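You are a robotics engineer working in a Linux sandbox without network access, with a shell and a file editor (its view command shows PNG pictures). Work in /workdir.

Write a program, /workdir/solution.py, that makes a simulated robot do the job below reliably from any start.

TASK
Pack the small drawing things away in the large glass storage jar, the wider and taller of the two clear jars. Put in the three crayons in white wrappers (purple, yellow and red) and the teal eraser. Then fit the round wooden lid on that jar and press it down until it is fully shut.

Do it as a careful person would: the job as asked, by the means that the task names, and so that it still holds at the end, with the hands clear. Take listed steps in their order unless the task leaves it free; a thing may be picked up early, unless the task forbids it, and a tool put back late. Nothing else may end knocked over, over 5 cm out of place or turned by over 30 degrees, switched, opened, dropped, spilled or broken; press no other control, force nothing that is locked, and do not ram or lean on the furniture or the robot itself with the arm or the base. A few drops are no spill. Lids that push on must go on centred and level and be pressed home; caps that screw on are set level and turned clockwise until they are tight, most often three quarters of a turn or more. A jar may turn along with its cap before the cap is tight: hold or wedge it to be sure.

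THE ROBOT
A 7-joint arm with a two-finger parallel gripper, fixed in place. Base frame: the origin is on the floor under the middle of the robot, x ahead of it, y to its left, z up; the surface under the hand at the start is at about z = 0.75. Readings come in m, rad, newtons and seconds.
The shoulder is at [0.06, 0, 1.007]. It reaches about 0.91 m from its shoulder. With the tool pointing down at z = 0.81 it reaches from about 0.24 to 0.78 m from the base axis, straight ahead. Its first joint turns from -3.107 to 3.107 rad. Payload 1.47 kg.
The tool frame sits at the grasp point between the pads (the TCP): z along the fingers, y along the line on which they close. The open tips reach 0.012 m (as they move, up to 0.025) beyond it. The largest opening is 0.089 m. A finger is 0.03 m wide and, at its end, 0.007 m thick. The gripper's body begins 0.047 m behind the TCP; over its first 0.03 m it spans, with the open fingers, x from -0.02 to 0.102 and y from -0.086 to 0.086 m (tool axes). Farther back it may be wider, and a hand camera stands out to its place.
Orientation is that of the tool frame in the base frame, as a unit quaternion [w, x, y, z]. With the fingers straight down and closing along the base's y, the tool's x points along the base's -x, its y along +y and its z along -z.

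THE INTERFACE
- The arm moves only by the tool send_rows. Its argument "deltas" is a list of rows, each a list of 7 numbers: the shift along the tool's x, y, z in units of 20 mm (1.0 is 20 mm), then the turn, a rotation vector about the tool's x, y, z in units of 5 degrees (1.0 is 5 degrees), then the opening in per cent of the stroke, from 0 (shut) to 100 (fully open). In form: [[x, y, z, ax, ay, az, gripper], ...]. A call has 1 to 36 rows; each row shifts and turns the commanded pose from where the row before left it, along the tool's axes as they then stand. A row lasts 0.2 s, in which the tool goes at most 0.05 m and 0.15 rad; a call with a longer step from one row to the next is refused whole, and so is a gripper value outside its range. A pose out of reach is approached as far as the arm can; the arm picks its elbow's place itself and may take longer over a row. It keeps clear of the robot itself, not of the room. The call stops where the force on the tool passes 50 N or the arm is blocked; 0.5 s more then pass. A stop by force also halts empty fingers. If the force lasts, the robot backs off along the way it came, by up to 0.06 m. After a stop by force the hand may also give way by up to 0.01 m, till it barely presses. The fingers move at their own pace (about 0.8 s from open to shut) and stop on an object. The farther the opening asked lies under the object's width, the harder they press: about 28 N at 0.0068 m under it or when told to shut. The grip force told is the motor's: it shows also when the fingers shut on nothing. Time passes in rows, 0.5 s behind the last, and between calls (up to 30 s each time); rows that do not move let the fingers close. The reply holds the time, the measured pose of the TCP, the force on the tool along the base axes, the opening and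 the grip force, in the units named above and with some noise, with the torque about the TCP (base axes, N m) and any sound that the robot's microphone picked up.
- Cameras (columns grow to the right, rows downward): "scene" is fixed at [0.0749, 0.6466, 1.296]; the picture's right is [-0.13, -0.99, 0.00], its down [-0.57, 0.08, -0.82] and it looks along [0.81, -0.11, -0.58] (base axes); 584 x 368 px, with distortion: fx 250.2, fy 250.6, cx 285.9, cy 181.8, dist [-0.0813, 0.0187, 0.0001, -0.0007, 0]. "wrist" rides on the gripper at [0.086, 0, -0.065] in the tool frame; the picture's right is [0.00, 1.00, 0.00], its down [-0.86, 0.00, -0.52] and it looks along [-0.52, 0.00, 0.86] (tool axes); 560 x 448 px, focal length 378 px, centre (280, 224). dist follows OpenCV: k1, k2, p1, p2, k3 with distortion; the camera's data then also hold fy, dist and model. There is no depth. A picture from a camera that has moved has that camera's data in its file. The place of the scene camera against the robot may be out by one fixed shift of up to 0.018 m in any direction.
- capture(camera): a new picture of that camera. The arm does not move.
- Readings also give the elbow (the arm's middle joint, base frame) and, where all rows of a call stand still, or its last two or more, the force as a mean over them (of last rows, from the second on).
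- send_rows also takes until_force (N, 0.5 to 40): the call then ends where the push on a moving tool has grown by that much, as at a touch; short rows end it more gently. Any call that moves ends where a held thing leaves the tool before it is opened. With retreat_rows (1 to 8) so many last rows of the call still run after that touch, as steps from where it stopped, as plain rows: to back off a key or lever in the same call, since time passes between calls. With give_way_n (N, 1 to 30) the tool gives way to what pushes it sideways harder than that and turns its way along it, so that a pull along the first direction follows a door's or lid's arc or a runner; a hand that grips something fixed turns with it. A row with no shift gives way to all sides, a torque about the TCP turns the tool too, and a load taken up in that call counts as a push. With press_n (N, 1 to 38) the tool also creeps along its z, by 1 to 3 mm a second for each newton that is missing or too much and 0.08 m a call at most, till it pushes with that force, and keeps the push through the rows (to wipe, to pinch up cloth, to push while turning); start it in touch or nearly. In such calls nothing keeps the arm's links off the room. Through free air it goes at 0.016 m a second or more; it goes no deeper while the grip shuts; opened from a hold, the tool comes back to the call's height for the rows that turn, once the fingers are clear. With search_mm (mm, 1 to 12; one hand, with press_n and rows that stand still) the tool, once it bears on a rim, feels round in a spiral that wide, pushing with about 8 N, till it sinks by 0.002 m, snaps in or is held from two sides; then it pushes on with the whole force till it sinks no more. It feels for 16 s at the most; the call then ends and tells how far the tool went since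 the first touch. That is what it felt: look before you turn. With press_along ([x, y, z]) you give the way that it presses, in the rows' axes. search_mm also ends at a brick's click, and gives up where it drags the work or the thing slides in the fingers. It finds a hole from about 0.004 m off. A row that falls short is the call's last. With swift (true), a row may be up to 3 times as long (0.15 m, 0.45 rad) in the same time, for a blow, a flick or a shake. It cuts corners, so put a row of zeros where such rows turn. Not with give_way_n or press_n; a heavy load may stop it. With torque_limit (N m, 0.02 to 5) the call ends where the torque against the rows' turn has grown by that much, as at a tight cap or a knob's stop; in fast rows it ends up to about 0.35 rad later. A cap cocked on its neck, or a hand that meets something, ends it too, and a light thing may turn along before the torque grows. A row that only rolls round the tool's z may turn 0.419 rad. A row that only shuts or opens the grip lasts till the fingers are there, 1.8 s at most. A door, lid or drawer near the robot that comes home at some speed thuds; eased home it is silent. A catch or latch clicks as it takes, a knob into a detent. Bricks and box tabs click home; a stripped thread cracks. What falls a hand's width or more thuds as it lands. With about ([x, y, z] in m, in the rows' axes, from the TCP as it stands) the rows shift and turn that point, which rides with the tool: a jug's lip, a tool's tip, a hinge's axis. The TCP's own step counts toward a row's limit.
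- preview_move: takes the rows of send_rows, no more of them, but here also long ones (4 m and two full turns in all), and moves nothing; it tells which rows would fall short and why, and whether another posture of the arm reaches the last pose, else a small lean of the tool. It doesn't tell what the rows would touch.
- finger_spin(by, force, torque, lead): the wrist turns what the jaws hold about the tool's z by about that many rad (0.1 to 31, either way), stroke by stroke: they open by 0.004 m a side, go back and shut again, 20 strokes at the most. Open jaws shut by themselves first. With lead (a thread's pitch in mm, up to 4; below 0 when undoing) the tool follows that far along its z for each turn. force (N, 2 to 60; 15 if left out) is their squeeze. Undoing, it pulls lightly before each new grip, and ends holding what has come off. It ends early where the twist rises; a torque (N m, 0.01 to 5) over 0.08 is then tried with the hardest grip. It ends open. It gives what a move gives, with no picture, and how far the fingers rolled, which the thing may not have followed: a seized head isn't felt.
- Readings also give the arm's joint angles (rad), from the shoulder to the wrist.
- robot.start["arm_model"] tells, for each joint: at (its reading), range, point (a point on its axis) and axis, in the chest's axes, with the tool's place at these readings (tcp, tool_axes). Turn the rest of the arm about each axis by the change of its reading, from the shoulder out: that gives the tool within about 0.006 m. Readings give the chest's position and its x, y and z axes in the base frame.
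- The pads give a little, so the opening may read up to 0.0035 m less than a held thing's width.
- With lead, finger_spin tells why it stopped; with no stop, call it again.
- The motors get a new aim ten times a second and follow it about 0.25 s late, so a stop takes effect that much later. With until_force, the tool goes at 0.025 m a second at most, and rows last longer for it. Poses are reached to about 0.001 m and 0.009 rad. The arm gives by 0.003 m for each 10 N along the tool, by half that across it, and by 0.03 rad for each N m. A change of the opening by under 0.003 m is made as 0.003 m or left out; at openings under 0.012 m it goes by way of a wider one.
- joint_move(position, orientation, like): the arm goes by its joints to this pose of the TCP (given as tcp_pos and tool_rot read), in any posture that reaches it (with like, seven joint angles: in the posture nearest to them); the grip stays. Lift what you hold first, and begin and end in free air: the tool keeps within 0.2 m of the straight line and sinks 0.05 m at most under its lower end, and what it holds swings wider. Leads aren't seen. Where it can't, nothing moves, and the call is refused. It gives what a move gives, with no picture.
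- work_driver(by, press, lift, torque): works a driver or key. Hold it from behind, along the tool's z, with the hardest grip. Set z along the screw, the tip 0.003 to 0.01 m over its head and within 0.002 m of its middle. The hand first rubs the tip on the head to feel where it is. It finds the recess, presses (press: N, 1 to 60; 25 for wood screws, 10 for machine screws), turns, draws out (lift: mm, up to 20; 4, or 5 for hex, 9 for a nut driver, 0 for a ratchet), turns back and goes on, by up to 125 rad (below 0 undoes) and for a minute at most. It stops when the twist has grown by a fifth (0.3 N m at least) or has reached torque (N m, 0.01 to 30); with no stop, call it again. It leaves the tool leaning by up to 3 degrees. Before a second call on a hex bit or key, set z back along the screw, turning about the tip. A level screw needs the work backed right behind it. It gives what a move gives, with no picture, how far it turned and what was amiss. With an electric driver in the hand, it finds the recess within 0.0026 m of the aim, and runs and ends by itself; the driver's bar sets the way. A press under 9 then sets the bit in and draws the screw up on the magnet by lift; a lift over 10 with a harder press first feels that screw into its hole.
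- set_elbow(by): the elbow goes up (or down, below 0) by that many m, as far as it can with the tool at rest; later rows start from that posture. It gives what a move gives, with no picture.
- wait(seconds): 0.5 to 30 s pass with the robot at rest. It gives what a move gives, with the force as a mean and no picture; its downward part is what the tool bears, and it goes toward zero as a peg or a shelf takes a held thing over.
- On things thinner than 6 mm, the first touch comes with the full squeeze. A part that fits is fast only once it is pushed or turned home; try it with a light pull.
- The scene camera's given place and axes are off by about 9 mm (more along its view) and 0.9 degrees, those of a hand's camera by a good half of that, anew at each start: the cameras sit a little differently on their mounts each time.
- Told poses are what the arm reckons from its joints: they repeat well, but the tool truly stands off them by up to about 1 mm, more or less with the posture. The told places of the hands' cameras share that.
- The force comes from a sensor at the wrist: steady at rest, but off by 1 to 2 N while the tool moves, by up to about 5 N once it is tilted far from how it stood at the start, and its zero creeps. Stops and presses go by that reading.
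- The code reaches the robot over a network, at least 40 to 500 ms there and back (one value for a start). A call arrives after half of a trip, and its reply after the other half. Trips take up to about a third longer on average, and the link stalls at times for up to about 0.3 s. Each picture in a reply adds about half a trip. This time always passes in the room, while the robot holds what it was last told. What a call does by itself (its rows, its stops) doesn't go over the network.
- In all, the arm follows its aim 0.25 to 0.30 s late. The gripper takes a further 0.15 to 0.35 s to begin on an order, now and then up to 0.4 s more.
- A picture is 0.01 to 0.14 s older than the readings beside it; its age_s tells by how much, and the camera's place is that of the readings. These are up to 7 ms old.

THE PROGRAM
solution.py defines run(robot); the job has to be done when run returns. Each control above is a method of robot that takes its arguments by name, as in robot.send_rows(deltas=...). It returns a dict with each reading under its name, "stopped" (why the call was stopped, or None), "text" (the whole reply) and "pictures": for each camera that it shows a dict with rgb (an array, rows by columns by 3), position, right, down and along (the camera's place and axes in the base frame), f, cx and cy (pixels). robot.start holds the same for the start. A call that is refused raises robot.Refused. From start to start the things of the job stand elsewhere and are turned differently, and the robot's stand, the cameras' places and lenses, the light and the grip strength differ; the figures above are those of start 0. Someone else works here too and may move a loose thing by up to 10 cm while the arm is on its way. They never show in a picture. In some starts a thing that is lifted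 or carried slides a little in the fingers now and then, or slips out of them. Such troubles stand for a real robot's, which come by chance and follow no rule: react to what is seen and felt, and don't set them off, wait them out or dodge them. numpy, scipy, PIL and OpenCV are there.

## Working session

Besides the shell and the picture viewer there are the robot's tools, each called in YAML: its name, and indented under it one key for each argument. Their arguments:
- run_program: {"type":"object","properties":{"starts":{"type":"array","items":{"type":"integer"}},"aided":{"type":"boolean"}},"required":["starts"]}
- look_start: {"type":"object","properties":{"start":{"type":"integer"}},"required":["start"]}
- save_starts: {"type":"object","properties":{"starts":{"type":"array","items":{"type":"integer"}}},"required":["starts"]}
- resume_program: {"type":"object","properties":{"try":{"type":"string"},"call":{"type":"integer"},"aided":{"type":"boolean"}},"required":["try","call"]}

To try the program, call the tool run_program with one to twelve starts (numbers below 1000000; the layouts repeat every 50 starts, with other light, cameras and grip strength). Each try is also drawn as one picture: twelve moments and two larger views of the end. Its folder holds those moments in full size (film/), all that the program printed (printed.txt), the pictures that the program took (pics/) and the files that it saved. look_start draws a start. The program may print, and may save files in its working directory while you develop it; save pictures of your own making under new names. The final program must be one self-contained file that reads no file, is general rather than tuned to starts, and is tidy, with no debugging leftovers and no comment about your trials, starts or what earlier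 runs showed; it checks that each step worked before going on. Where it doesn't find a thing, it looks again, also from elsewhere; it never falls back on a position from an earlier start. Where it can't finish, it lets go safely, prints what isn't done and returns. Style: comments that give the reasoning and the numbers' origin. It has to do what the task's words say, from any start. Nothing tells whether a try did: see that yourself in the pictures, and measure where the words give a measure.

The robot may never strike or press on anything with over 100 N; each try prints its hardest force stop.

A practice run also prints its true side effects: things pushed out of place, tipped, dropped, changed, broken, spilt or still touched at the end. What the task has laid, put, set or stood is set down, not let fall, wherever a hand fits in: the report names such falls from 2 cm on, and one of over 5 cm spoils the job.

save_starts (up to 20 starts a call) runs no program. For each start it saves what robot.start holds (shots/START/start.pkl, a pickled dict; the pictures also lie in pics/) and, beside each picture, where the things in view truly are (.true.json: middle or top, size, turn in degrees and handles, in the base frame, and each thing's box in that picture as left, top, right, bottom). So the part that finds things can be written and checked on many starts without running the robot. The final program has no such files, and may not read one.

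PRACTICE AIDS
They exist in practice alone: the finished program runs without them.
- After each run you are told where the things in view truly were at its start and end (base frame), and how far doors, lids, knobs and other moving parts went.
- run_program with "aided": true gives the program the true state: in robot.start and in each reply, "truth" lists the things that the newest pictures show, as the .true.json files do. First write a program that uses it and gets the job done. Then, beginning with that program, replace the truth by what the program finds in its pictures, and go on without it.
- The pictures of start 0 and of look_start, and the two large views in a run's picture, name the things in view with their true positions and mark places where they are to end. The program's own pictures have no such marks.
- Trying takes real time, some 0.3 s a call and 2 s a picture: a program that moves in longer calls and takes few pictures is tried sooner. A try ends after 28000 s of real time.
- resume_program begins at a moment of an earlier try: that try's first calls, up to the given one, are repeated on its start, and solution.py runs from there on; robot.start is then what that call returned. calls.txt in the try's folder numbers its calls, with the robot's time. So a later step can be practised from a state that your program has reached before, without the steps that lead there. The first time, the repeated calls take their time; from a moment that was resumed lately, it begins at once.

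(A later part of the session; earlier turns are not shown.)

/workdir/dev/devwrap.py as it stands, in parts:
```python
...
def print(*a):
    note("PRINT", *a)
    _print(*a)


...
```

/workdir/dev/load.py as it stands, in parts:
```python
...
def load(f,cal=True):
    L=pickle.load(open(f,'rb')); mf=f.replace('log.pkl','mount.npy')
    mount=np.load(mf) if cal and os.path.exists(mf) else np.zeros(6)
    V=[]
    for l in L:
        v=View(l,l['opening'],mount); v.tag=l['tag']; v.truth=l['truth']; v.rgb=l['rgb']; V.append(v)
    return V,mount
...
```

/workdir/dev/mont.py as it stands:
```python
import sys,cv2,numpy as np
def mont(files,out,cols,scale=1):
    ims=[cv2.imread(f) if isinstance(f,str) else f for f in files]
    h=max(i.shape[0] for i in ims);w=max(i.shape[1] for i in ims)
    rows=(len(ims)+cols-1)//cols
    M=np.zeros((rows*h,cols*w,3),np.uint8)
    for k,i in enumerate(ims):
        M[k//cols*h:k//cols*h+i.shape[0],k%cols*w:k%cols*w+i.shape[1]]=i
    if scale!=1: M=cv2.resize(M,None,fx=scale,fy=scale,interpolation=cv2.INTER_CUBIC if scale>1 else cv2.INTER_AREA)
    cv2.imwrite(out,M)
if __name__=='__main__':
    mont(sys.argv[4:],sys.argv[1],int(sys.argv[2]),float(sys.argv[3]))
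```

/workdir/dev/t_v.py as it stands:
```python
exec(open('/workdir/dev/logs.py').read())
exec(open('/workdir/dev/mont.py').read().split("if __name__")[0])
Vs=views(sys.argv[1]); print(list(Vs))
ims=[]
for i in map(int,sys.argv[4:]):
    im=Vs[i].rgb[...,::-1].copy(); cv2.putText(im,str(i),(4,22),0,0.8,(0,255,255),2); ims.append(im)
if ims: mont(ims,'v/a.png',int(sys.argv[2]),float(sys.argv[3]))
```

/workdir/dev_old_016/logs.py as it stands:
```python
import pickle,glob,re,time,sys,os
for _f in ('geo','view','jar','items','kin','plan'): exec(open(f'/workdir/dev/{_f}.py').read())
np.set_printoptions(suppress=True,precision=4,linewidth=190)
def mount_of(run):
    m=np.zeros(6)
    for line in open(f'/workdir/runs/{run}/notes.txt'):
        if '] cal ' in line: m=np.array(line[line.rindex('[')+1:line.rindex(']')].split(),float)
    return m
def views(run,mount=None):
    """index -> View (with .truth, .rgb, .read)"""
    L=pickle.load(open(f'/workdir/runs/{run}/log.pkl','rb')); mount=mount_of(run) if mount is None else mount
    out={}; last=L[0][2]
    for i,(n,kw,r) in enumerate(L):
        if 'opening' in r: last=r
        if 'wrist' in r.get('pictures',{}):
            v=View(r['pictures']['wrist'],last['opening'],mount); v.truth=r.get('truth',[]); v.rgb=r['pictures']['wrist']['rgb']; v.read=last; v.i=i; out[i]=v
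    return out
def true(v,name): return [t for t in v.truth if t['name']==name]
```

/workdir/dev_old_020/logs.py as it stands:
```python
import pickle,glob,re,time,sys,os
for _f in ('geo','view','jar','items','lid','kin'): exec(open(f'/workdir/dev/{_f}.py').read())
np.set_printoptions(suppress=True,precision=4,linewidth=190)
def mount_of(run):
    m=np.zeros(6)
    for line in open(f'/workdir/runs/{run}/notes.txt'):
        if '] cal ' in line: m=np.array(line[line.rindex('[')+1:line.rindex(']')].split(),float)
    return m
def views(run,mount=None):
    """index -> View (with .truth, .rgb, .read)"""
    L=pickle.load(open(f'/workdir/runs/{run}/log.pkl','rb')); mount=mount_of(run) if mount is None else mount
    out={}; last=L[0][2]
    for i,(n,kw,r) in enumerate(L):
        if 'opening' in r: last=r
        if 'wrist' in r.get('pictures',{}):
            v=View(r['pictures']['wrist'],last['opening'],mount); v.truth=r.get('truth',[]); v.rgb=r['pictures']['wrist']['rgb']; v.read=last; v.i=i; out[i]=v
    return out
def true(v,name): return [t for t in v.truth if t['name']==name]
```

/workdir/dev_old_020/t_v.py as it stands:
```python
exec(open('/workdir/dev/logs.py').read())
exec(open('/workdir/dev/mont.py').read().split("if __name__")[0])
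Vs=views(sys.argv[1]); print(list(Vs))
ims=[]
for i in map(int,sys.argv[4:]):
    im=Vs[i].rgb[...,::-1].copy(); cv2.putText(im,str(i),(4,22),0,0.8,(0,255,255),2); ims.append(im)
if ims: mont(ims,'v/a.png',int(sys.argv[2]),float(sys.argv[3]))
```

```bash
cd /workdir; cat dev/logs.py; python3 - <<'E'
import pickle
for run,rng in (("021_start15",range(178,191)),("021_start0",range(158,171))):
    L=pickle.load(open(f"runs/{run}/log.pkl","rb"))
    for i in rng:
        n,kw,r=L[i]
        print(i,n,{k:v for k,v in kw.items() if k!='deltas'},len(kw.get('deltas',[])), r['text'][:700].replace("\n"," | "))
        print()
E
```

```text
import pickle,glob,re,time,sys,os
def note(*a): pass
for _f in ('geo','view','jar','items','lid','kin'): exec(open(f'/workdir/dev/{_f}.py').read())
np.set_printoptions(suppress=True,precision=4,linewidth=190)
def mount_of(run):
    m=np.zeros(6)
    for line in open(f'/workdir/runs/{run}/notes.txt'):
        if '] cal ' in line: m=np.array(line[line.rindex('[')+1:line.rindex(']')].split(),float)
    return m
def views(run,mount=None,only=None):
    """index -> View (with .truth, .rgb, .read, .pose)"""
    L=pickle.load(open(f'/workdir/runs/{run}/log.pkl','rb')); cam=Camera(); cam.mount=mount_of(run) if mount is None else mount
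    out={}; last=L[0][2]
    for i,(n,kw,r) in enumerate(L):
        if 'opening' in r: last=r
        if 'wrist' in r.get('pictures',{}) and (only is None or i in only or not out):
            v=View(r['pictures']['wrist'],last['opening'],cam); v.truth=r.get('truth',[]); v.rgb=r['pictures']['wrist']['rgb']; v.read=last; v.i=i; out[i]=v
            v.pose=(np.array(last['tcp_pos']),Rotation.from_quat(np.roll(last['tool_rot'],-1)).as_matrix())
    return out
def true(v,name): return [t for t in v.truth if t['name']==name]
178 send_rows {'until_force': 3} 10 clock: 287.2 | tcp_pos: [0.5051, 0.384, 0.9558] | tool_rot: [0.0, 0.937, 0.349, -0.001] | wrist_force: [0.1, -0.4, 0.9] | ft_torque: [0.02, 0.03, 0.0] | opening: 0.0 | grasp_force: 22.1 | joint angles: [0.693, 0.41, 0.024, 1.532, -0.01, 1.201, 0.007] | elbow: [0.1861, 0.106, 1.2549] | joints allow a turn about the tool's z of: [3.142, -3.491] | chest position: [0.0002, -0.0, 1.0071] | chest axes: [[1.0, 0.0, 0.0], [0.0, 1.0, 0.0], [0.0, 0.0, 1.0]] | stopped in row 10: the force on the tool changed by as much as was asked; the commanded pose now lies on the row's line, as far along as the tool got

179 send_rows {'press_n': 12, 'press_along': [0.0018744292442969442, 0.0006981598786122022, 0.9999979995418952]} 5 clock: 288.8 | tcp_pos: [0.506, 0.3842, 0.9554] | tool_rot: [0.0, 0.937, 0.349, 0.004] | wrist_force: [-2.4, -2.8, 11.3] | mean force: [-2.15, -2.27, 9.18] | ft_torque: [-0.24, 0.12, 0.01] | opening: 0.0 | grasp_force: 22.2 | joint angles: [0.693, 0.408, 0.024, 1.539, -0.012, 1.189, 0.007] | elbow: [0.1861, 0.106, 1.2549] | joints allow a turn about the tool's z of: [3.142, -3.491] | chest position: [-0.0, -0.0002, 1.0071] | chest axes: [[1.0, 0.0, 0.0002], [0.0, 1.0, 0.0002], [-0.0002, -0.0002, 1.0]]

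180 send_rows {'press_n': 20, 'press_along': [0.0018744292442969442, 0.0006981598786122022, 0.9999979995418952]} 5 clock: 290.4 | tcp_pos: [0.5062, 0.385, 0.9543] | tool_rot: [-0.001, 0.937, 0.349, 0.004] | wrist_force: [-4.2, -4.2, 20.3] | mean force: [-3.32, -3.63, 17.43] | ft_torque: [-0.3, 0.3, 0.0] | opening: 0.0 | grasp_force: 22.2 | joint angles: [0.691, 0.41, 0.026, 1.539, -0.012, 1.183, 0.007] | elbow: [0.1861, 0.106, 1.2549] | joints allow a turn about the tool's z of: [3.491, -3.491] | chest position: [-0.0002, -0.0003, 1.0071] | chest axes: [[1.0, 0.0, 0.0004], [0.0, 1.0, 0.0004], [-0.0004, -0.0004, 1.0]]

181 send_rows {'press_n': 28, 'press_along': [0.0018744292442969442, 0.0006981598786122022, 0.9999979995418952]} 5 clock: 292.2 | tcp_pos: [0.5064, 0.3851, 0.9543] | tool_rot: [-0.001, 0.937, 0.349, 0.005] | wrist_force: [-6.0, -5.4, 27.9] | mean force: [-5.72, -5.38, 26.2] | ft_torque: [-0.39, 0.44, -0.01] | opening: 0.0 | grasp_force: 22.1 | joint angles: [0.691, 0.41, 0.026, 1.541, -0.012, 1.182, 0.007] | elbow: [0.1861, 0.106, 1.2549] | joints allow a turn about the tool's z of: [3.491, -3.491] | chest position: [-0.0007, -0.0003, 1.007] | chest axes: [[1.0, 0.0, 0.0006], [0.0, 1.0, 0.0005], [-0.0006, -0.0005, 1.0]]

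182 send_rows {'press_n': 38, 'press_along': [0.0018744292442969442, 0.0006981598786122022, 0.9999979995418952]} 5 clock: 293.8 | tcp_pos: [0.5072, 0.3858, 0.9543] | tool_rot: [-0.001, 0.937, 0.349, 0.006] | wrist_force: [-9.1, -7.6, 38.7] | mean force: [-8.03, -7.22, 35.92] | ft_torque: [-0.6, 0.61, -0.01] | opening: 0.0 | grasp_force: 21.4 | joint angles: [0.689, 0.414, 0.028, 1.536, -0.012, 1.182, 0.007] | elbow: [0.1867, 0.1069, 1.2539] | joints allow a turn about the tool's z of: [3.491, -3.491] | chest position: [-0.0009, -0.0005, 1.007] | chest axes: [[1.0, 0.0, 0.0009], [0.0, 1.0, 0.0007], [-0.0009, -0.0007, 1.0]]

183 send_rows {} 3 clock: 295.0 | tcp_pos: [0.5073, 0.3858, 0.9543] | tool_rot: [-0.002, 0.937, 0.349, 0.007] | wrist_force: [-8.7, -7.7, 41.4] | ft_torque: [-0.62, 0.7, -0.02] | opening: 0.0 | grasp_force: 22.7 | joint angles: [0.689, 0.414, 0.028, 1.538, -0.014, 1.178, 0.007] | elbow: [0.1867, 0.1069, 1.2539] | joints allow a turn about the tool's z of: [3.491, -3.491] | chest position: [-0.0009, -0.0005, 1.007] | chest axes: [[1.0, 0.0, 0.0009], [0.0, 1.0, 0.0007], [-0.0009, -0.0007, 1.0]]

184 send_rows {} 3 clock: 296.2 | tcp_pos: [0.5073, 0.3859, 0.9542] | tool_rot: [-0.002, 0.937, 0.349, 0.007] | wrist_force: [-9.0, -7.8, 41.1] | mean force: [-8.79, -7.79, 41.18] | ft_torque: [-0.58, 0.64, -0.01] | opening: 0.0 | grasp_force: 22.4 | joint angles: [0.689, 0.414, 0.028, 1.538, -0.012, 1.178, 0.007] | elbow: [0.1867, 0.1069, 1.2539] | joints allow a turn about the tool's z of: [3.491, -3.491] | chest position: [-0.0009, -0.0006, 1.007] | chest axes: [[1.0, 0.0, 0.0009], [0.0, 1.0, 0.0007], [-0.0009, -0.0007, 1.0]]

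185 send_rows {} 3 clock: 297.4 | tcp_pos: [0.5069, 0.3854, 0.9542] | tool_rot: [-0.002, 0.937, 0.349, 0.005] | wrist_force: [-1.3, -1.0, 14.0] | ft_torque: [-0.17, 0.16, -0.02] | opening: 0.0 | grasp_force: 22.4 | joint angles: [0.688, 0.41, 0.03, 1.539, -0.014, 1.182, 0.007] | elbow: [0.1862, 0.1059, 1.2549] | joints allow a turn about the tool's z of: [3.142, -3.491] | chest position: [-0.0003, -0.0001, 1.007] | chest axes: [[1.0, 0.0, 0.0003], [0.0, 1.0, 0.0002], [-0.0003, -0.0002, 1.0]]

186 send_rows {} 2 clock: 298.4 | tcp_pos: [0.5032, 0.3831, 0.9581] | tool_rot: [0.003, 0.937, 0.349, -0.002] | wrist_force: [-0.2, -0.1, 0.0] | ft_torque: [0.01, -0.02, -0.01] | opening: 0.0 | grasp_force: 22.1 | joint angles: [0.689, 0.403, 0.03, 1.534, -0.016, 1.208, 0.01] | elbow: [0.185, 0.1051, 1.2561] | joints allow a turn about the tool's z of: [3.142, -3.491] | chest position: [0.0001, 0.0001, 1.007] | chest axes: [[1.0, 0.0, 0.0], [0.0, 1.0, 0.0], [0.0, 0.0, 1.0]] | heard: snap

187 send_rows {} 2 clock: 299.4 | tcp_pos: [0.5048, 0.384, 0.9692] | tool_rot: [0.003, 0.937, 0.349, -0.002] | wrist_force: [-0.3, -0.3, -0.1] | ft_torque: [0.03, -0.04, -0.02] | opening: 0.0 | grasp_force: 22.6 | joint angles: [0.688, 0.405, 0.031, 1.501, -0.016, 1.241, 0.01] | elbow: [0.185, 0.1051, 1.2561] | joints allow a turn about the tool's z of: [3.142, -3.142] | chest position: [0.0001, 0.0001, 1.007] | chest axes: [[1.0, 0.0, 0.0], [0.0, 1.0, 0.0], [0.0, 0.0, 1.0]]

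188 send_rows {'until_force': 3} 11 clock: 302.2 | tcp_pos: [0.5052, 0.384, 0.9543] | tool_rot: [-0.004, 0.937, 0.349, -0.001] | wrist_force: [-0.2, -0.3, 0.5] | ft_torque: [0.02, 0.01, -0.01] | opening: 0.0 | grasp_force: 22.1 | joint angles: [0.681, 0.41, 0.035, 1.536, -0.005, 1.196, 0.002] | elbow: [0.1869, 0.105, 1.2551] | joints allow a turn about the tool's z of: [3.142, -3.491] | chest position: [0.0001, 0.0001, 1.007] | chest axes: [[1.0, 0.0, 0.0], [0.0, 1.0, 0.0], [0.0, 0.0, 1.0]] | stopped in row 11: the force on the tool changed by as much as was asked; the commanded pose now lies on the row's line, as far along as the tool got

189 send_rows {} 4 clock: 303.6 | tcp_pos: [0.5049, 0.3836, 0.9839] | tool_rot: [-0.004, 0.937, 0.349, -0.001] | wrist_force: [-0.1, 0.2, 0.3] | ft_torque: [-0.03, -0.01, -0.01] | opening: 0.0 | grasp_force: 22.2 | joint angles: [0.679, 0.396, 0.037, 1.473, -0.007, 1.272, 0.003] | elbow: [0.184, 0.1029, 1.2571] | joints allow a turn about the tool's z of: [3.142, -3.142] | chest position: [0.0001, 0.0001, 1.007] | chest axes: [[1.0, 0.0, 0.0], [0.0, 1.0, 0.0], [0.0, 0.0, 1.0]]

190 send_rows {} 4 clock: 305.0 | tcp_pos: [0.5042, 0.384, 1.0575] | tool_rot: [-0.005, 0.937, 0.349, 0.0] | wrist_force: [-0.2, 0.2, -0.1] | ft_torque: [-0.04, -0.03, -0.01] | opening: 0.0 | grasp_force: 22.0 | joint angles: [0.677, 0.4, 0.044, 1.258, -0.009, 1.48, 0.007] | elbow: [0.1851, 0.104, 1.2571] | joints allow a turn about the tool's z of: [3.142, -3.142] | chest position: [0.0001, 0.0001, 1.007] | chest axes: [[1.0, 0.0, 0.0], [0.0, 1.0, 0.0], [0.0, 0.0, 1.0]]

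158 send_rows {} 1 clock: 273.3 | tcp_pos: [0.7069, 0.2639, 0.9716] | tool_rot: [-0.015, 0.978, 0.193, 0.078] | wrist_force: [0.6, -0.4, -0.2] | ft_torque: [0.06, 0.08, 0.01] | opening: 0.0 | grasp_force: 19.0 | joint angles: [0.365, 0.726, 0.038, 1.033, -0.028, 1.223, 0.01] | elbow: [0.278, 0.085, 1.1908] | joints allow a turn about the tool's z of: [3.316, -3.316] | chest position: [-0.0001, 0.0, 1.007] | chest axes: [[1.0, 0.0, 0.0], [0.0, 1.0, 0.0], [0.0, 0.0, 1.0]]

159 send_rows {'until_force': 3} 11 clock: 276.2 | tcp_pos: [0.7075, 0.2651, 0.9557] | tool_rot: [-0.015, 0.978, 0.193, 0.078] | wrist_force: [0.1, -0.5, 0.7] | ft_torque: [0.05, 0.06, 0.02] | opening: 0.0 | grasp_force: 21.8 | joint angles: [0.367, 0.73, 0.038, 1.072, -0.03, 1.182, 0.012] | elbow: [0.278, 0.0861, 1.1899] | joints allow a turn about the tool's z of: [3.316, -3.316] | chest position: [-0.0001, 0.0, 1.007] | chest axes: [[1.0, 0.0, 0.0], [0.0, 1.0, 0.0], [0.0, 0.0, 1.0]] | stopped in row 11: the force on the tool changed by as much as was asked; the commanded pose now lies on the row's line, as far along as the tool got

160 send_rows {'press_n': 12, 'press_along': [-0.15835134924333177, -0.000767967745354696, 0.9873825299337428]} 5 clock: 277.9 | tcp_pos: [0.7077, 0.2652, 0.9558] | tool_rot: [-0.016, 0.978, 0.193, 0.082] | wrist_force: [-2.9, -2.1, 12.2] | mean force: [-1.95, -1.73, 9.16] | ft_torque: [0.02, 0.26, 0.02] | opening: 0.0 | grasp_force: 21.8 | joint angles: [0.365, 0.721, 0.038, 1.091, -0.03, 1.162, 0.012] | elbow: [0.2768, 0.0849, 1.1921] | joints allow a turn about the tool's z of: [3.316, -3.316] | chest position: [-0.0004, -0.0001, 1.007] | chest axes: [[1.0, 0.0, 0.0004], [0.0, 1.0, 0.0001], [-0.0004, -0.0001, 1.0]]

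161 send_rows {'press_n': 20, 'press_along': [-0.15835134924333177, -0.000767967745354696, 0.9873825299337428]} 5 clock: 279.5 | tcp_pos: [0.7079, 0.2653, 0.9558] | tool_rot: [-0.017, 0.977, 0.193, 0.086] | wrist_force: [-4.4, -2.5, 19.8] | mean force: [-3.74, -2.52, 17.41] | ft_torque: [-0.02, 0.37, 0.02] | opening: 0.0 | grasp_force: 21.8 | joint angles: [0.365, 0.716, 0.04, 1.101, -0.03, 1.15, 0.012] | elbow: [0.276, 0.0849, 1.1939] | joints allow a turn about the tool's z of: [3.316, -3.316] | chest position: [-0.0006, -0.0002, 1.007] | chest axes: [[1.0, 0.0, 0.0006], [0.0, 1.0, 0.0002], [-0.0006, -0.0002, 1.0]]

162 send_rows {'press_n': 28, 'press_along': [-0.15835134924333177, -0.000767967745354696, 0.9873825299337428]} 5 clock: 281.1 | tcp_pos: [0.7086, 0.2657, 0.956] | tool_rot: [-0.018, 0.977, 0.193, 0.089] | wrist_force: [-5.9, -3.1, 28.1] | mean force: [-5.35, -2.87, 25.5] | ft_torque: [-0.13, 0.47, 0.01] | opening: 0.0 | grasp_force: 22.2 | joint angles: [0.365, 0.714, 0.04, 1.107, -0.03, 1.141, 0.014] | elbow: [0.276, 0.0849, 1.1939] | joints allow a turn about the tool's z of: [3.316, -3.316] | chest position: [-0.0007, -0.0003, 1.007] | chest axes: [[1.0, 0.0, 0.0008], [0.0, 1.0, 0.0003], [-0.0008, -0.0003, 1.0]]

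163 send_rows {'press_n': 38, 'press_along': [-0.15835134924333177, -0.000767967745354696, 0.9873825299337428]} 5 clock: 282.7 | tcp_pos: [0.7099, 0.2662, 0.9562] | tool_rot: [-0.018, 0.977, 0.192, 0.093] | wrist_force: [-7.2, -3.5, 37.3] | mean force: [-6.71, -3.35, 34.72] | ft_torque: [-0.17, 0.62, 0.0] | opening: 0.0 | grasp_force: 21.8 | joint angles: [0.365, 0.712, 0.04, 1.112, -0.03, 1.127, 0.014] | elbow: [0.275, 0.0839, 1.1939] | joints allow a turn about the tool's z of: [3.316, -3.316] | chest position: [-0.0009, -0.0004, 1.007] | chest axes: [[1.0, 0.0, 0.0011], [0.0, 1.0, 0.0004], [-0.0011, -0.0004, 1.0]]

164 send_rows {} 3 clock: 284.4 | tcp_pos: [0.7106, 0.2669, 0.9565] | tool_rot: [-0.018, 0.977, 0.192, 0.093] | wrist_force: [-1.3, -0.8, 2.0] | ft_torque: [0.01, 0.04, -0.01] | opening: 0.0 | grasp_force: 22.0 | joint angles: [0.365, 0.712, 0.04, 1.11, -0.031, 1.131, 0.014] | elbow: [0.2751, 0.0841, 1.1948] | joints allow a turn about the tool's z of: [3.316, -3.316] | chest position: [0.0, -0.0001, 1.007] | chest axes: [[1.0, 0.0, 0.0], [0.0, 1.0, 0.0], [0.0, 0.0, 1.0]] | stops so far: 1 | stopped in row 3: the arm was blocked; the commanded pose is now the measured one

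165 send_rows {} 3 clock: 285.6 | tcp_pos: [0.7107, 0.267, 0.9566] | tool_rot: [-0.018, 0.977, 0.192, 0.094] | wrist_force: [-1.2, -1.2, 1.9] | mean force: [-1.2, -1.12, 2.01] | ft_torque: [0.07, 0.08, 0.0] | opening: 0.0 | grasp_force: 21.9 | joint angles: [0.365, 0.71, 0.04, 1.114, -0.031, 1.126, 0.014] | elbow: [0.2751, 0.0841, 1.1948] | joints allow a turn about the tool's z of: [3.316, -3.316] | chest position: [-0.0001, -0.0001, 1.007] | chest axes: [[1.0, 0.0, 0.0001], [0.0, 1.0, 0.0], [-0.0001, 0.0, 1.0]] | stops so far: 1

166 send_rows {} 3 clock: 286.9 | tcp_pos: [0.711, 0.2667, 0.9742] | tool_rot: [-0.018, 0.977, 0.192, 0.094] | wrist_force: [0.4, -0.4, -0.7] | ft_torque: [0.07, 0.05, 0.0] | opening: 0.0 | grasp_force: 19.1 | joint angles: [0.365, 0.71, 0.042, 1.063, -0.03, 1.178, 0.012] | elbow: [0.2751, 0.0841, 1.1948] | joints allow a turn about the tool's z of: [3.316, -3.316] | chest position: [0.0, -0.0001, 1.007] | chest axes: [[1.0, 0.0, 0.0], [0.0, 1.0, 0.0], [0.0, 0.0, 1.0]] | heard: snap | stops so far: 1

167 send_rows {} 1 clock: 288.5 | tcp_pos: [0.7073, 0.2644, 0.971] | tool_rot: [-0.015, 0.978, 0.193, 0.079] | wrist_force: [0.4, -0.5, -0.4] | ft_torque: [0.07, 0.05, 0.01] | opening: 0.0 | grasp_force: 19.1 | joint angles: [0.367, 0.728, 0.04, 1.033, -0.031, 1.222, 0.012] | elbow: [0.2781, 0.0859, 1.191] | joints allow a turn about the tool's z of: [3.316, -3.316] | chest position: [0.0, -0.0001, 1.007] | chest axes: [[1.0, 0.0, 0.0], [0.0, 1.0, 0.0], [0.0, 0.0, 1.0]] | stops so far: 1

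168 send_rows {'until_force': 3} 10 clock: 291.2 | tcp_pos: [0.7065, 0.2646, 0.9556] | tool_rot: [-0.014, 0.978, 0.193, 0.078] | wrist_force: [-0.1, -0.5, 0.3] | ft_torque: [0.06, 0.02, 0.01] | opening: 0.0 | grasp_force: 20.1 | joint angles: [0.365, 0.723, 0.04, 1.084, -0.033, 1.175, 0.014] | elbow: [0.277, 0.085, 1.1919] | joints allow a turn about the tool's z of: [3.316, -3.316] | chest position: [0.0, -0.0001, 1.007] | chest axes: [[1.0, 0.0, 0.0], [0.0, 1.0, 0.0], [0.0, 0.0, 1.0]] | stops so far: 1 | stopped in row 10: the force on the tool changed by as much as was asked; the commanded pose now lies on the row's line, as far along as the tool got

169 send_rows {} 4 clock: 292.6 | tcp_pos: [0.7063, 0.2643, 0.9856] | tool_rot: [-0.016, 0.978, 0.193, 0.076] | wrist_force: [0.8, -0.5, -0.6] | ft_torque: [0.07, 0.13, 0.0] | opening: 0.0 | grasp_force: 18.9 | joint angles: [0.365, 0.733, 0.044, 0.983, -0.03, 1.272, 0.01] | elbow: [0.2789, 0.0861, 1.19] | joints allow a turn about the tool's z of: [3.316, -3.316] | chest position: [0.0001, -0.0001, 1.007] | chest axes: [[1.0, 0.0, -0.0001], [0.0, 1.0, 0.0], [0.0001, 0.0, 1.0]] | stops so far: 1

170 send_rows {} 4 clock: 294.2 | tcp_pos: [0.6691, 0.2492, 1.0595] | tool_rot: [-0.016, 0.978, 0.193, 0.077] | wrist_force: [0.3, -0.2, -0.5] | ft_torque: [0.03, 0.04, 0.0] | opening: 0.0 | grasp_force: 19.3 | joint angles: [0.358, 0.557, 0.047, 1.056, -0.024, 1.374, 0.01] | elbow: [0.246, 0.072, 1.2281] | joints allow a turn about the tool's z of: [3.142, -3.316] | chest position: [-0.0001, -0.0001, 1.007] | chest axes: [[1.0, 0.0, 0.0], [0.0, 1.0, 0.0], [0.0, 0.0, 1.0]] | stops so far: 1
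```

View /workdir/runs/021_start0/film.png

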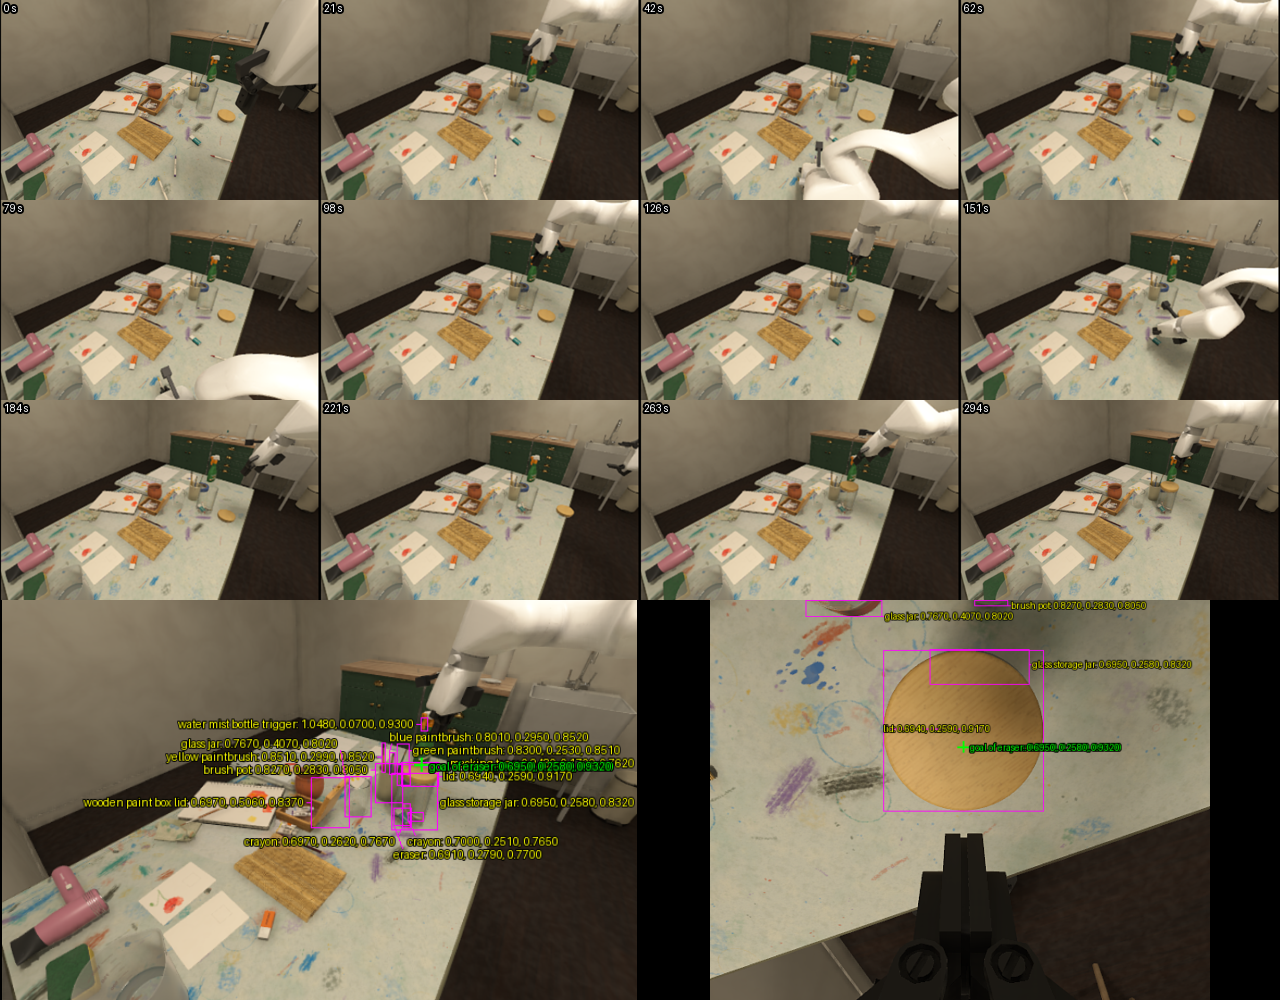

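```bash
cd /workdir; grep -l snap runs/*/notes.txt runs/*/printed.txt runs/*/calls.txt 2>/dev/null; python3 - <<'E'
import pickle,glob
for f in sorted(glob.glob("runs/*/log.pkl")):
    try: L=pickle.load(open(f,"rb"))
    except Exception as e: print(f,e); continue
    for i,(n,kw,r) in enumerate(L):
        if 'snap' in r.get('text',''):
            print(f)
            for j in range(max(i-7,0),min(i+2,len(L))):
                n,kw,r=L[j]
                print('  ',j,n,{k:v for k,v in kw.items() if k not in('deltas','press_along')},len(kw.get('deltas',[])),r.get('clock'),r.get('tcp_pos'),r.get('wrist_force'),r.get('opening'),'SNAP' if 'snap' in r['text'] else '', [t['middle'] if 'middle' in t else t for t in r.get('truth',[]) if t['name']=='lid'][:1])
E
```

```text
runs/015_start0/notes.txt
runs/016_start21/notes.txt
runs/019_start6/notes.txt
runs/021_start0/notes.txt
runs/021_start15/notes.txt
runs/008_start6/printed.txtTraceback (most recent call last):
  File "<stdin>", line 5, in <module>
ValueError: too many values to unpack (expected 3)
```

```bash
cd /workdir; python3 - <<'E'
import pickle,glob
for f in sorted(glob.glob("runs/*/log.pkl")):
    try: L=pickle.load(open(f,"rb"))
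    except Exception as e: print(f,e); continue
    if len(L[0])!=3: print(f,'skip'); continue
    for i,(n,kw,r) in enumerate(L):
        if 'snap' in r.get('text',''):
            print(f)
            for j in range(max(i-7,0),min(i+2,len(L))):
                n,kw,r=L[j]
                print('  ',j,n,{k:v for k,v in kw.items() if k not in('deltas','press_along')},len(kw.get('deltas',[])),r.get('clock'),r.get('tcp_pos'),r.get('wrist_force'),r.get('opening'),'SNAP' if 'snap' in r['text'] else '')
E
grep -B8 -A3 snap runs/008_start6/printed.txt | cut -c1-250
```

```text
runs/011_start23/log.pkl skip
runs/012_start0/log.pkl skip
runs/013_start1/log.pkl skip
runs/013_start10/log.pkl skip
runs/013_start11/log.pkl skip
runs/013_start12/log.pkl skip
runs/013_start13/log.pkl skip
runs/013_start2/log.pkl skip
runs/013_start3/log.pkl skip
runs/013_start4/log.pkl skip
runs/013_start5/log.pkl skip
runs/013_start7/log.pkl skip
runs/013_start8/log.pkl skip
runs/013_start9/log.pkl skip
runs/015_start0/log.pkl
   152 joint_move {'position': [0.6685391388280936, 0.24694016349075895, 1.07], 'orientation': [-0.015305688293043738, 0.9783485846002977, 0.1909127777242988, 0.07843528681698504], 'like': [0.3854057482632826, 0.5551694165957219, -5.505665197876649e-05, 1.0279786129551705, 1.6271906654702155e-05, 1.398307964556925, -6.8689364162576e-05]} 0 239.2 [0.6689, 0.2466, 1.0701] [0.2, -0.8, -0.1] 0.0889 
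   153 send_rows {} 1 240.0 [0.6688, 0.2468, 1.07] [0.3, -0.8, -0.4] 0.0889 
   154 capture {'camera': 'wrist'} 0 None None None None 
   155 send_rows {} 3 242.3 [0.6688, 0.2468, 1.0699] [0.4, -0.5, -0.3] 0.0 
   156 send_rows {} 4 243.8 [0.7053, 0.2623, 0.9815] [0.4, -0.3, 0.0] 0.0 
   157 send_rows {'until_force': 3} 15 247.2 [0.7054, 0.2623, 0.9572] [0.1, -0.5, 0.2] 0.0 
   158 send_rows {'press_n': 6} 4 248.7 [0.7059, 0.2627, 0.957] [-1.4, -1.2, 6.5] 0.0 
   159 send_rows {'press_n': 12} 4 250.1 [0.7056, 0.2627, 0.9562] [-2.8, -1.8, 10.7] 0.0 SNAP
   160 send_rows {} 5 251.9 [0.6692, 0.2467, 1.0597] [0.4, -0.6, 0.1] 0.0 
runs/016_start21/log.pkl
   369 joint_move {'position': [0.564074720382691, 0.31688501405715985, 1.07], 'orientation': [0.0, 0.9608746467013275, 0.27698359757682245, 0.0], 'like': [0.5613414995499985, 0.45039370189439504, -0.00012567445980667707, 1.1462012623528908, -2.3957492558335767e-05, 1.5449984215598036, -4.222231608750703e-05]} 0 502.5 [0.5641, 0.3172, 1.0701] [-0.3, 0.1, 0.2] 0.0888 
   370 send_rows {} 1 503.4 [0.564, 0.3172, 1.0702] [-0.1, 0.1, 0.2] 0.0888 
   371 capture {'camera': 'wrist'} 0 None None None None 
   372 send_rows {} 3 506.1 [0.5641, 0.3172, 1.0702] [-0.2, 0.0, 0.2] 0.0 
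   373 send_rows {} 4 507.7 [0.5637, 0.3167, 0.9783] [-0.2, 0.0, 0.1] 0.0 
   374 send_rows {'until_force': 3} 15 511.4 [0.5642, 0.3164, 0.9551] [-0.2, 0.0, 1.0] 0.0 
   375 send_rows {'press_n': 6} 4 512.9 [0.5644, 0.3165, 0.9549] [-1.7, -0.8, 6.0] 0.0 
   376 send_rows {'press_n': 12} 4 514.4 [0.5642, 0.3165, 0.9539] [-4.1, -2.2, 11.7] 0.0 SNAP
   377 send_rows {} 5 516.2 [0.5641, 0.3173, 1.0621] [-0.1, 0.0, 0.2] 0.0 
runs/019_start6/log.pkl
   56 send_rows {} 1 61.4 [0.5496, 0.344, 1.0697] [0.0, -0.1, 0.2] 0.0304 
   57 capture {'camera': 'wrist'} 0 None None None None 
   58 send_rows {} 3 63.3 [0.5496, 0.344, 1.0697] [0.3, -0.3, 0.1] 0.0 
   59 send_rows {} 4 64.9 [0.5811, 0.3667, 0.9789] [0.1, -0.2, -0.2] 0.0 
   60 send_rows {'until_force': 3} 15 68.4 [0.5823, 0.3678, 0.9557] [0.1, -0.2, 1.2] 0.0 
   61 send_rows {'press_n': 6} 4 69.8 [0.5826, 0.3678, 0.9556] [-0.7, -0.7, 5.5] 0.0 
   62 send_rows {'press_n': 12} 4 71.2 [0.583, 0.3676, 0.9553] [-0.5, -0.3, 10.8] 0.0 
   63 send_rows {'press_n': 18} 4 72.6 [0.5836, 0.3673, 0.9538] [-2.0, -1.9, 15.8] 0.0 SNAP
   64 send_rows {} 5 74.4 [0.5489, 0.3452, 1.058] [0.3, 0.2, 0.5] 0.0 
runs/021_start0/log.pkl
   159 send_rows {'until_force': 3} 11 276.2 [0.7075, 0.2651, 0.9557] [0.1, -0.5, 0.7] 0.0 
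   160 send_rows {'press_n': 12} 5 277.9 [0.7077, 0.2652, 0.9558] [-2.9, -2.1, 12.2] 0.0 
   161 send_rows {'press_n': 20} 5 279.5 [0.7079, 0.2653, 0.9558] [-4.4, -2.5, 19.8] 0.0 
   162 send_rows {'press_n': 28} 5 281.1 [0.7086, 0.2657, 0.956] [-5.9, -3.1, 28.1] 0.0 
   163 send_rows {'press_n': 38} 5 282.7 [0.7099, 0.2662, 0.9562] [-7.2, -3.5, 37.3] 0.0 
   164 send_rows {} 3 284.4 [0.7106, 0.2669, 0.9565] [-1.3, -0.8, 2.0] 0.0 
   165 send_rows {} 3 285.6 [0.7107, 0.267, 0.9566] [-1.2, -1.2, 1.9] 0.0 
   166 send_rows {} 3 286.9 [0.711, 0.2667, 0.9742] [0.4, -0.4, -0.7] 0.0 SNAP
   167 send_rows {} 1 288.5 [0.7073, 0.2644, 0.971] [0.4, -0.5, -0.4] 0.0 
runs/021_start15/log.pkl
   179 send_rows {'press_n': 12} 5 288.8 [0.506, 0.3842, 0.9554] [-2.4, -2.8, 11.3] 0.0 
   180 send_rows {'press_n': 20} 5 290.4 [0.5062, 0.385, 0.9543] [-4.2, -4.2, 20.3] 0.0 
   181 send_rows {'press_n': 28} 5 292.2 [0.5064, 0.3851, 0.9543] [-6.0, -5.4, 27.9] 0.0 
   182 send_rows {'press_n': 38} 5 293.8 [0.5072, 0.3858, 0.9543] [-9.1, -7.6, 38.7] 0.0 
   183 send_rows {} 3 295.0 [0.5073, 0.3858, 0.9543] [-8.7, -7.7, 41.4] 0.0 
   184 send_rows {} 3 296.2 [0.5073, 0.3859, 0.9542] [-9.0, -7.8, 41.1] 0.0 
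   185 send_rows {} 3 297.4 [0.5069, 0.3854, 0.9542] [-1.3, -1.0, 14.0] 0.0 
   186 send_rows {} 2 298.4 [0.5032, 0.3831, 0.9581] [-0.2, -0.1, 0.0] 0.0 SNAP
   187 send_rows {} 2 299.4 [0.5048, 0.384, 0.9692] [-0.3, -0.3, -0.1] 0.0 
[([0.582, 0.367, 0.918], 135.0, 0)]
press t=128.4 [0.5825, 0.3677, 0.9553]  F [-0.6, -0.5, 5.5] T [0.01, 0.06, 0.01] op 0.0 22.4 q [0.824, 0.634, -0.321, 1.218, 0.192, 1.316, 1.492] None []
[([0.582, 0.367, 0.918], 135.0, 0)] chest axes: [[1.0, 0.0, 0.0001], [0.0, 1.0, 0.0001], [-0.0001, -0.0001, 1.0]] None
press t=130.1 [0.5829, 0.3675, 0.9552]  F [-0.9, -0.2, 9.8] T [-0.01, 0.06, 0.0] op 0.0 21.5 q [0.824, 0.63, -0.321, 1.227, 0.192, 1.307, 1.491] None []
[([0.582, 0.367, 0.918], 135.0, 0)] chest axes: [[1.0, 0.0, 0.0002], [0.0, 1.0, 0.0001], [-0.0002, -0.0001, 1.0]] None
press t=131.7 [0.5831, 0.3676, 0.9551]  F [-2.6, -1.5, 14.9] T [-0.03, 0.1, 0.0] op 0.0 22.0 q [0.824, 0.628, -0.321, 1.229, 0.192, 1.304, 1.491] None []
[([0.583, 0.367, 0.918], 135.0, 0)] chest axes: [[1.0, 0.0, 0.0003], [0.0, 1.0, 0.0002], [-0.0003, -0.0002, 1.0]] None
press t=133.2 [0.5827, 0.3673, 0.9541]  F [-3.7, -3.6, 20.2] T [-0.01, 0.24, 0.01] op 0.0 22.0 q [0.826, 0.627, -0.321, 1.237, 0.192, 1.297, 1.491] None []
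[([0.582, 0.367, 0.917], 135.0, 0)] heard: snap None
press t=134.8 [0.5831, 0.3676, 0.9542]  F [-5.2, -4.0, 25.1] T [-0.09, 0.24, 0.01] op 0.0 21.4 q [0.826, 0.625, -0.321, 1.239, 0.192, 1.292, 1.491] None []
[([0.583, 0.367, 0.917], 135.0, 0)] chest axes: [[1.0, 0.0, 0.0006], [0.0, 1.0, 0.0004], [-0.0006, -0.0004, 1.0]] None
press t=136.4 [0.5836, 0.3679, 0.9544]  F [-6.4, -4.7, 30.8] T [-0.11, 0.3, 0.01] op 0.0 21.9 q [0.826, 0.623, -0.321, 1.243, 0.192, 1.285, 1.491] None []
```

```bash
cd /workdir; tail -22 runs/021_start15/calls.txt | cut -c1-200; ls dev; python3 - <<'E'
import pickle
L=pickle.load(open("runs/021_start15/log.pkl","rb"))
for i in (171,177,178,180,186,190):
    n,kw,r=L[i]; print(i,n,[ (t) for t in r.get('truth',[]) if t['name'] in('lid','glass storage jar')], list(r.get('pictures',{})))
E
```

```text
169 276.3 s joint_move
170 277.1 s send_rows
171 277.2 s capture
172 279.1 s joint_move
173 281.3 s send_rows
174 282.5 s send_rows
175 283.3 s send_rows
176 283.4 s capture
177 284.6 s send_rows
178 287.2 s send_rows
179 288.8 s send_rows
180 290.4 s send_rows
181 292.2 s send_rows
182 293.8 s send_rows
183 295.0 s send_rows
184 296.2 s send_rows
185 297.4 s send_rows
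186 298.4 s send_rows
187 299.4 s send_rows
188 302.2 s send_rows
189 303.6 s send_rows
190 305.0 s send_rows
arm.py
base.py
build.sh
desk.py
devwrap.py
e1.py
e2.py
e3.py
e4.py
e5.py
e6.py
geo.py
grips.py
gv.py
items.py
jar.py
job.py
jumps.py
kin.py
lay.py
lid.py
lidlog.py
load.py
logs.py
mont.py
plan.py
show.py
slides.py
t_cal.py
t_col.py
t_cr.py
t_er.py
t_er2.py
t_it.py
t_items.py
t_jar.py
t_lid.py
t_lidplan.py
t_pinch.py
t_plan.py
t_plan2.py
t_prof.py
t_prof2.py
t_scores.py
t_v.py
view.py
x1.py
x2.py
x3.py
x4.py
171 capture [{'name': 'glass storage jar', 'centre': [0.504, 0.381, 0.832], 'size': [0.1, 0.1, 0.164], 'yaw': 65.0, 'tilt': 0, 'foot_top_z': [0.75, 0.914]}, {'name': 'lid', 'centre': [0.504, 0.384, 0.918], 'size': [0.1, 0.1, 0.025], 'yaw': 171.0, 'tilt': 0, 'foot_top_z': [0.906, 0.931]}] ['wrist']
177 send_rows [{'name': 'glass storage jar', 'centre': [0.504, 0.381, 0.832], 'size': [0.1, 0.1, 0.164], 'yaw': 65.0, 'tilt': 0, 'foot_top_z': [0.75, 0.914]}, {'name': 'lid', 'centre': [0.504, 0.384, 0.918], 'size': [0.1, 0.1, 0.025], 'yaw': 171.0, 'tilt': 0, 'foot_top_z': [0.906, 0.931]}] []
178 send_rows [{'name': 'glass storage jar', 'centre': [0.504, 0.381, 0.832], 'size': [0.1, 0.1, 0.164], 'yaw': 65.0, 'tilt': 0, 'foot_top_z': [0.75, 0.914]}, {'name': 'lid', 'centre': [0.504, 0.384, 0.918], 'size': [0.1, 0.1, 0.025], 'yaw': 171.0, 'tilt': 0, 'foot_top_z': [0.906, 0.931]}] []
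180 send_rows [{'name': 'glass storage jar', 'centre': [0.504, 0.381, 0.832], 'size': [0.1, 0.1, 0.164], 'yaw': 65.0, 'tilt': 0, 'foot_top_z': [0.75, 0.914]}, {'name': 'lid', 'centre': [0.505, 0.384, 0.917], 'size': [0.1, 0.1, 0.025], 'yaw': 171.0, 'tilt': 0, 'foot_top_z': [0.904, 0.929]}] []
186 send_rows [{'name': 'glass storage jar', 'centre': [0.505, 0.382, 0.832], 'size': [0.1, 0.1, 0.164], 'yaw': 65.0, 'tilt': 0, 'foot_top_z': [0.75, 0.914]}, {'name': 'lid', 'centre': [0.505, 0.384, 0.917], 'size': [0.1, 0.1, 0.025], 'yaw': 171.0, 'tilt': 0, 'foot_top_z': [0.904, 0.929]}] []
190 send_rows [{'name': 'glass storage jar', 'centre': [0.505, 0.382, 0.832], 'size': [0.1, 0.1, 0.164], 'yaw': 65.0, 'tilt': 0, 'foot_top_z': [0.75, 0.914]}, {'name': 'lid', 'centre': [0.505, 0.384, 0.917], 'size': [0.1, 0.1, 0.025], 'yaw': 171.0, 'tilt': 0, 'foot_top_z': [0.904, 0.929]}] []
```

```bash
cd /workdir; cat dev/x4.py | head -60; python3 dev/t_v.py 021_start15 2 1 155 158 171 176; python3 - <<'E'
import pickle
L=pickle.load(open("runs/021_start15/log.pkl","rb"))
for i in range(150,172):
    n,kw,r=L[i]; print(i,n,r.get('tcp_pos'),r.get('opening'),r.get('wrist_force'),[ (t['centre'],t['tilt']) for t in r.get('truth',[]) if t['name'] in('lid','glass storage jar')])
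E
```

```text
class _S(dict): pass
def run(robot):
    st = robot.start
    note(list(st.keys()))
    tool = Rotation.from_quat(np.roll(st["tool_rot"], -1)).as_matrix()
    def rows(d, n): return [[*(tool.T @ d / n / 0.02), 0, 0, 0, 100 * 0.013 / 0.089]] * n
    robot.capture(camera="wrist")
    for k in range(14):
        r = robot.send_rows(deltas=rows(0.02 * UP, 1))
        c = robot.capture(camera="wrist")
        note(r["clock"], r["tcp_pos"], r["opening"], r["grasp_force"], [(np.round((np.array(t["centre"]) - r["tcp_pos"]) * 1000), t["yaw"], t["tilt"]) for t in c["truth"] if t["name"] == "eraser"][:1])
[0, 3, 6, 9, 12, 15, 18, 22, 30, 33, 36, 41, 44, 47, 50, 53, 56, 59, 62, 66, 74, 77, 80, 85, 89, 97, 100, 103, 108, 112, 120, 123, 126, 131, 137, 146, 155, 158, 171, 176]
150 send_rows [0.4197, 0.098, 0.7633] 0.0496 [-2.0, -0.3, 1.6] [([0.504, 0.381, 0.832], 0), ([0.46, 0.19, 0.763], 0)]
151 send_rows [0.4376, 0.1388, 0.7612] 0.0496 [-4.1, -2.4, 2.5] [([0.504, 0.381, 0.832], 0), ([0.46, 0.19, 0.763], 0)]
152 send_rows [0.4368, 0.1368, 0.7627] 0.0256 [-8.5, -7.2, 7.3] [([0.504, 0.381, 0.832], 0), ([0.46, 0.19, 0.763], 1)]
153 send_rows [0.4587, 0.1829, 1.0112] 0.0256 [-1.8, 0.0, 0.7] [([0.504, 0.381, 0.832], 0), ([0.482, 0.236, 1.012], 1)]
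154 send_rows [0.4589, 0.1827, 1.0109] 0.0256 [-1.8, -0.1, 0.8] [([0.504, 0.381, 0.832], 0), ([0.482, 0.236, 1.011], 1)]
155 capture None None None [([0.504, 0.381, 0.832], 0), ([0.482, 0.236, 1.011], 1)]
156 send_rows [0.5147, 0.3326, 0.9894] 0.0256 [-1.7, -0.3, 0.4] [([0.504, 0.381, 0.832], 0), ([0.504, 0.387, 0.971], 17)]
157 send_rows [0.5145, 0.3325, 0.9895] 0.0252 [-1.7, -0.4, 0.6] [([0.504, 0.381, 0.832], 0), ([0.503, 0.387, 0.972], 17)]
158 capture None None None [([0.504, 0.381, 0.832], 0), ([0.503, 0.387, 0.972], 17)]
159 send_rows [0.5136, 0.3316, 0.964] 0.0252 [-1.5, -0.5, 0.6] [([0.504, 0.381, 0.832], 0), ([0.503, 0.386, 0.946], 17)]
160 send_rows [0.5152, 0.3321, 0.9638] 0.0252 [-1.5, -0.6, 0.5] [([0.504, 0.381, 0.832], 0), ([0.504, 0.387, 0.946], 17)]
161 send_rows [0.5138, 0.3316, 0.9648] 0.0252 [-1.6, -0.6, 0.3] [([0.504, 0.381, 0.832], 0), ([0.502, 0.386, 0.947], 17)]
162 send_rows [0.5145, 0.3322, 0.9479] 0.0252 [-1.6, 0.0, 1.6] [([0.504, 0.381, 0.832], 0), ([0.504, 0.387, 0.93], 17)]
163 send_rows [0.5148, 0.3322, 0.9498] 0.0304 [-1.5, -0.3, 0.9] [([0.504, 0.381, 0.832], 0), ([0.504, 0.386, 0.93], 17)]
164 send_rows [0.5147, 0.3322, 0.9498] 0.0304 [-1.3, -0.8, 0.9] [([0.504, 0.381, 0.832], 0), ([0.504, 0.386, 0.93], 17)]
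165 send_rows [0.5217, 0.2971, 0.9497] 0.0304 [-1.7, -0.3, 1.0] [([0.504, 0.381, 0.832], 0), ([0.504, 0.384, 0.918], 0)]
166 send_rows [0.529, 0.257, 0.9499] 0.0304 [-1.5, -0.5, 1.0] [([0.504, 0.381, 0.832], 0), ([0.504, 0.384, 0.918], 0)]
167 send_rows [0.5286, 0.2579, 1.1169] 0.0304 [-1.8, 0.0, 0.9] [([0.504, 0.381, 0.832], 0), ([0.504, 0.384, 0.918], 0)]
168 send_rows [0.5283, 0.2581, 1.1167] 0.0884 [-1.3, -0.3, 1.1] [([0.504, 0.381, 0.832], 0), ([0.504, 0.384, 0.918], 0)]
169 joint_move [0.4744, 0.3564, 1.0844] 0.0884 [-0.3, 0.3, 0.3] [([0.504, 0.381, 0.832], 0), ([0.504, 0.384, 0.918], 0)]
170 send_rows [0.4745, 0.3561, 1.0844] 0.0884 [-0.4, 0.3, 0.3] [([0.504, 0.381, 0.832], 0), ([0.504, 0.384, 0.918], 0)]
171 capture None None None [([0.504, 0.381, 0.832], 0), ([0.504, 0.384, 0.918], 0)]
```

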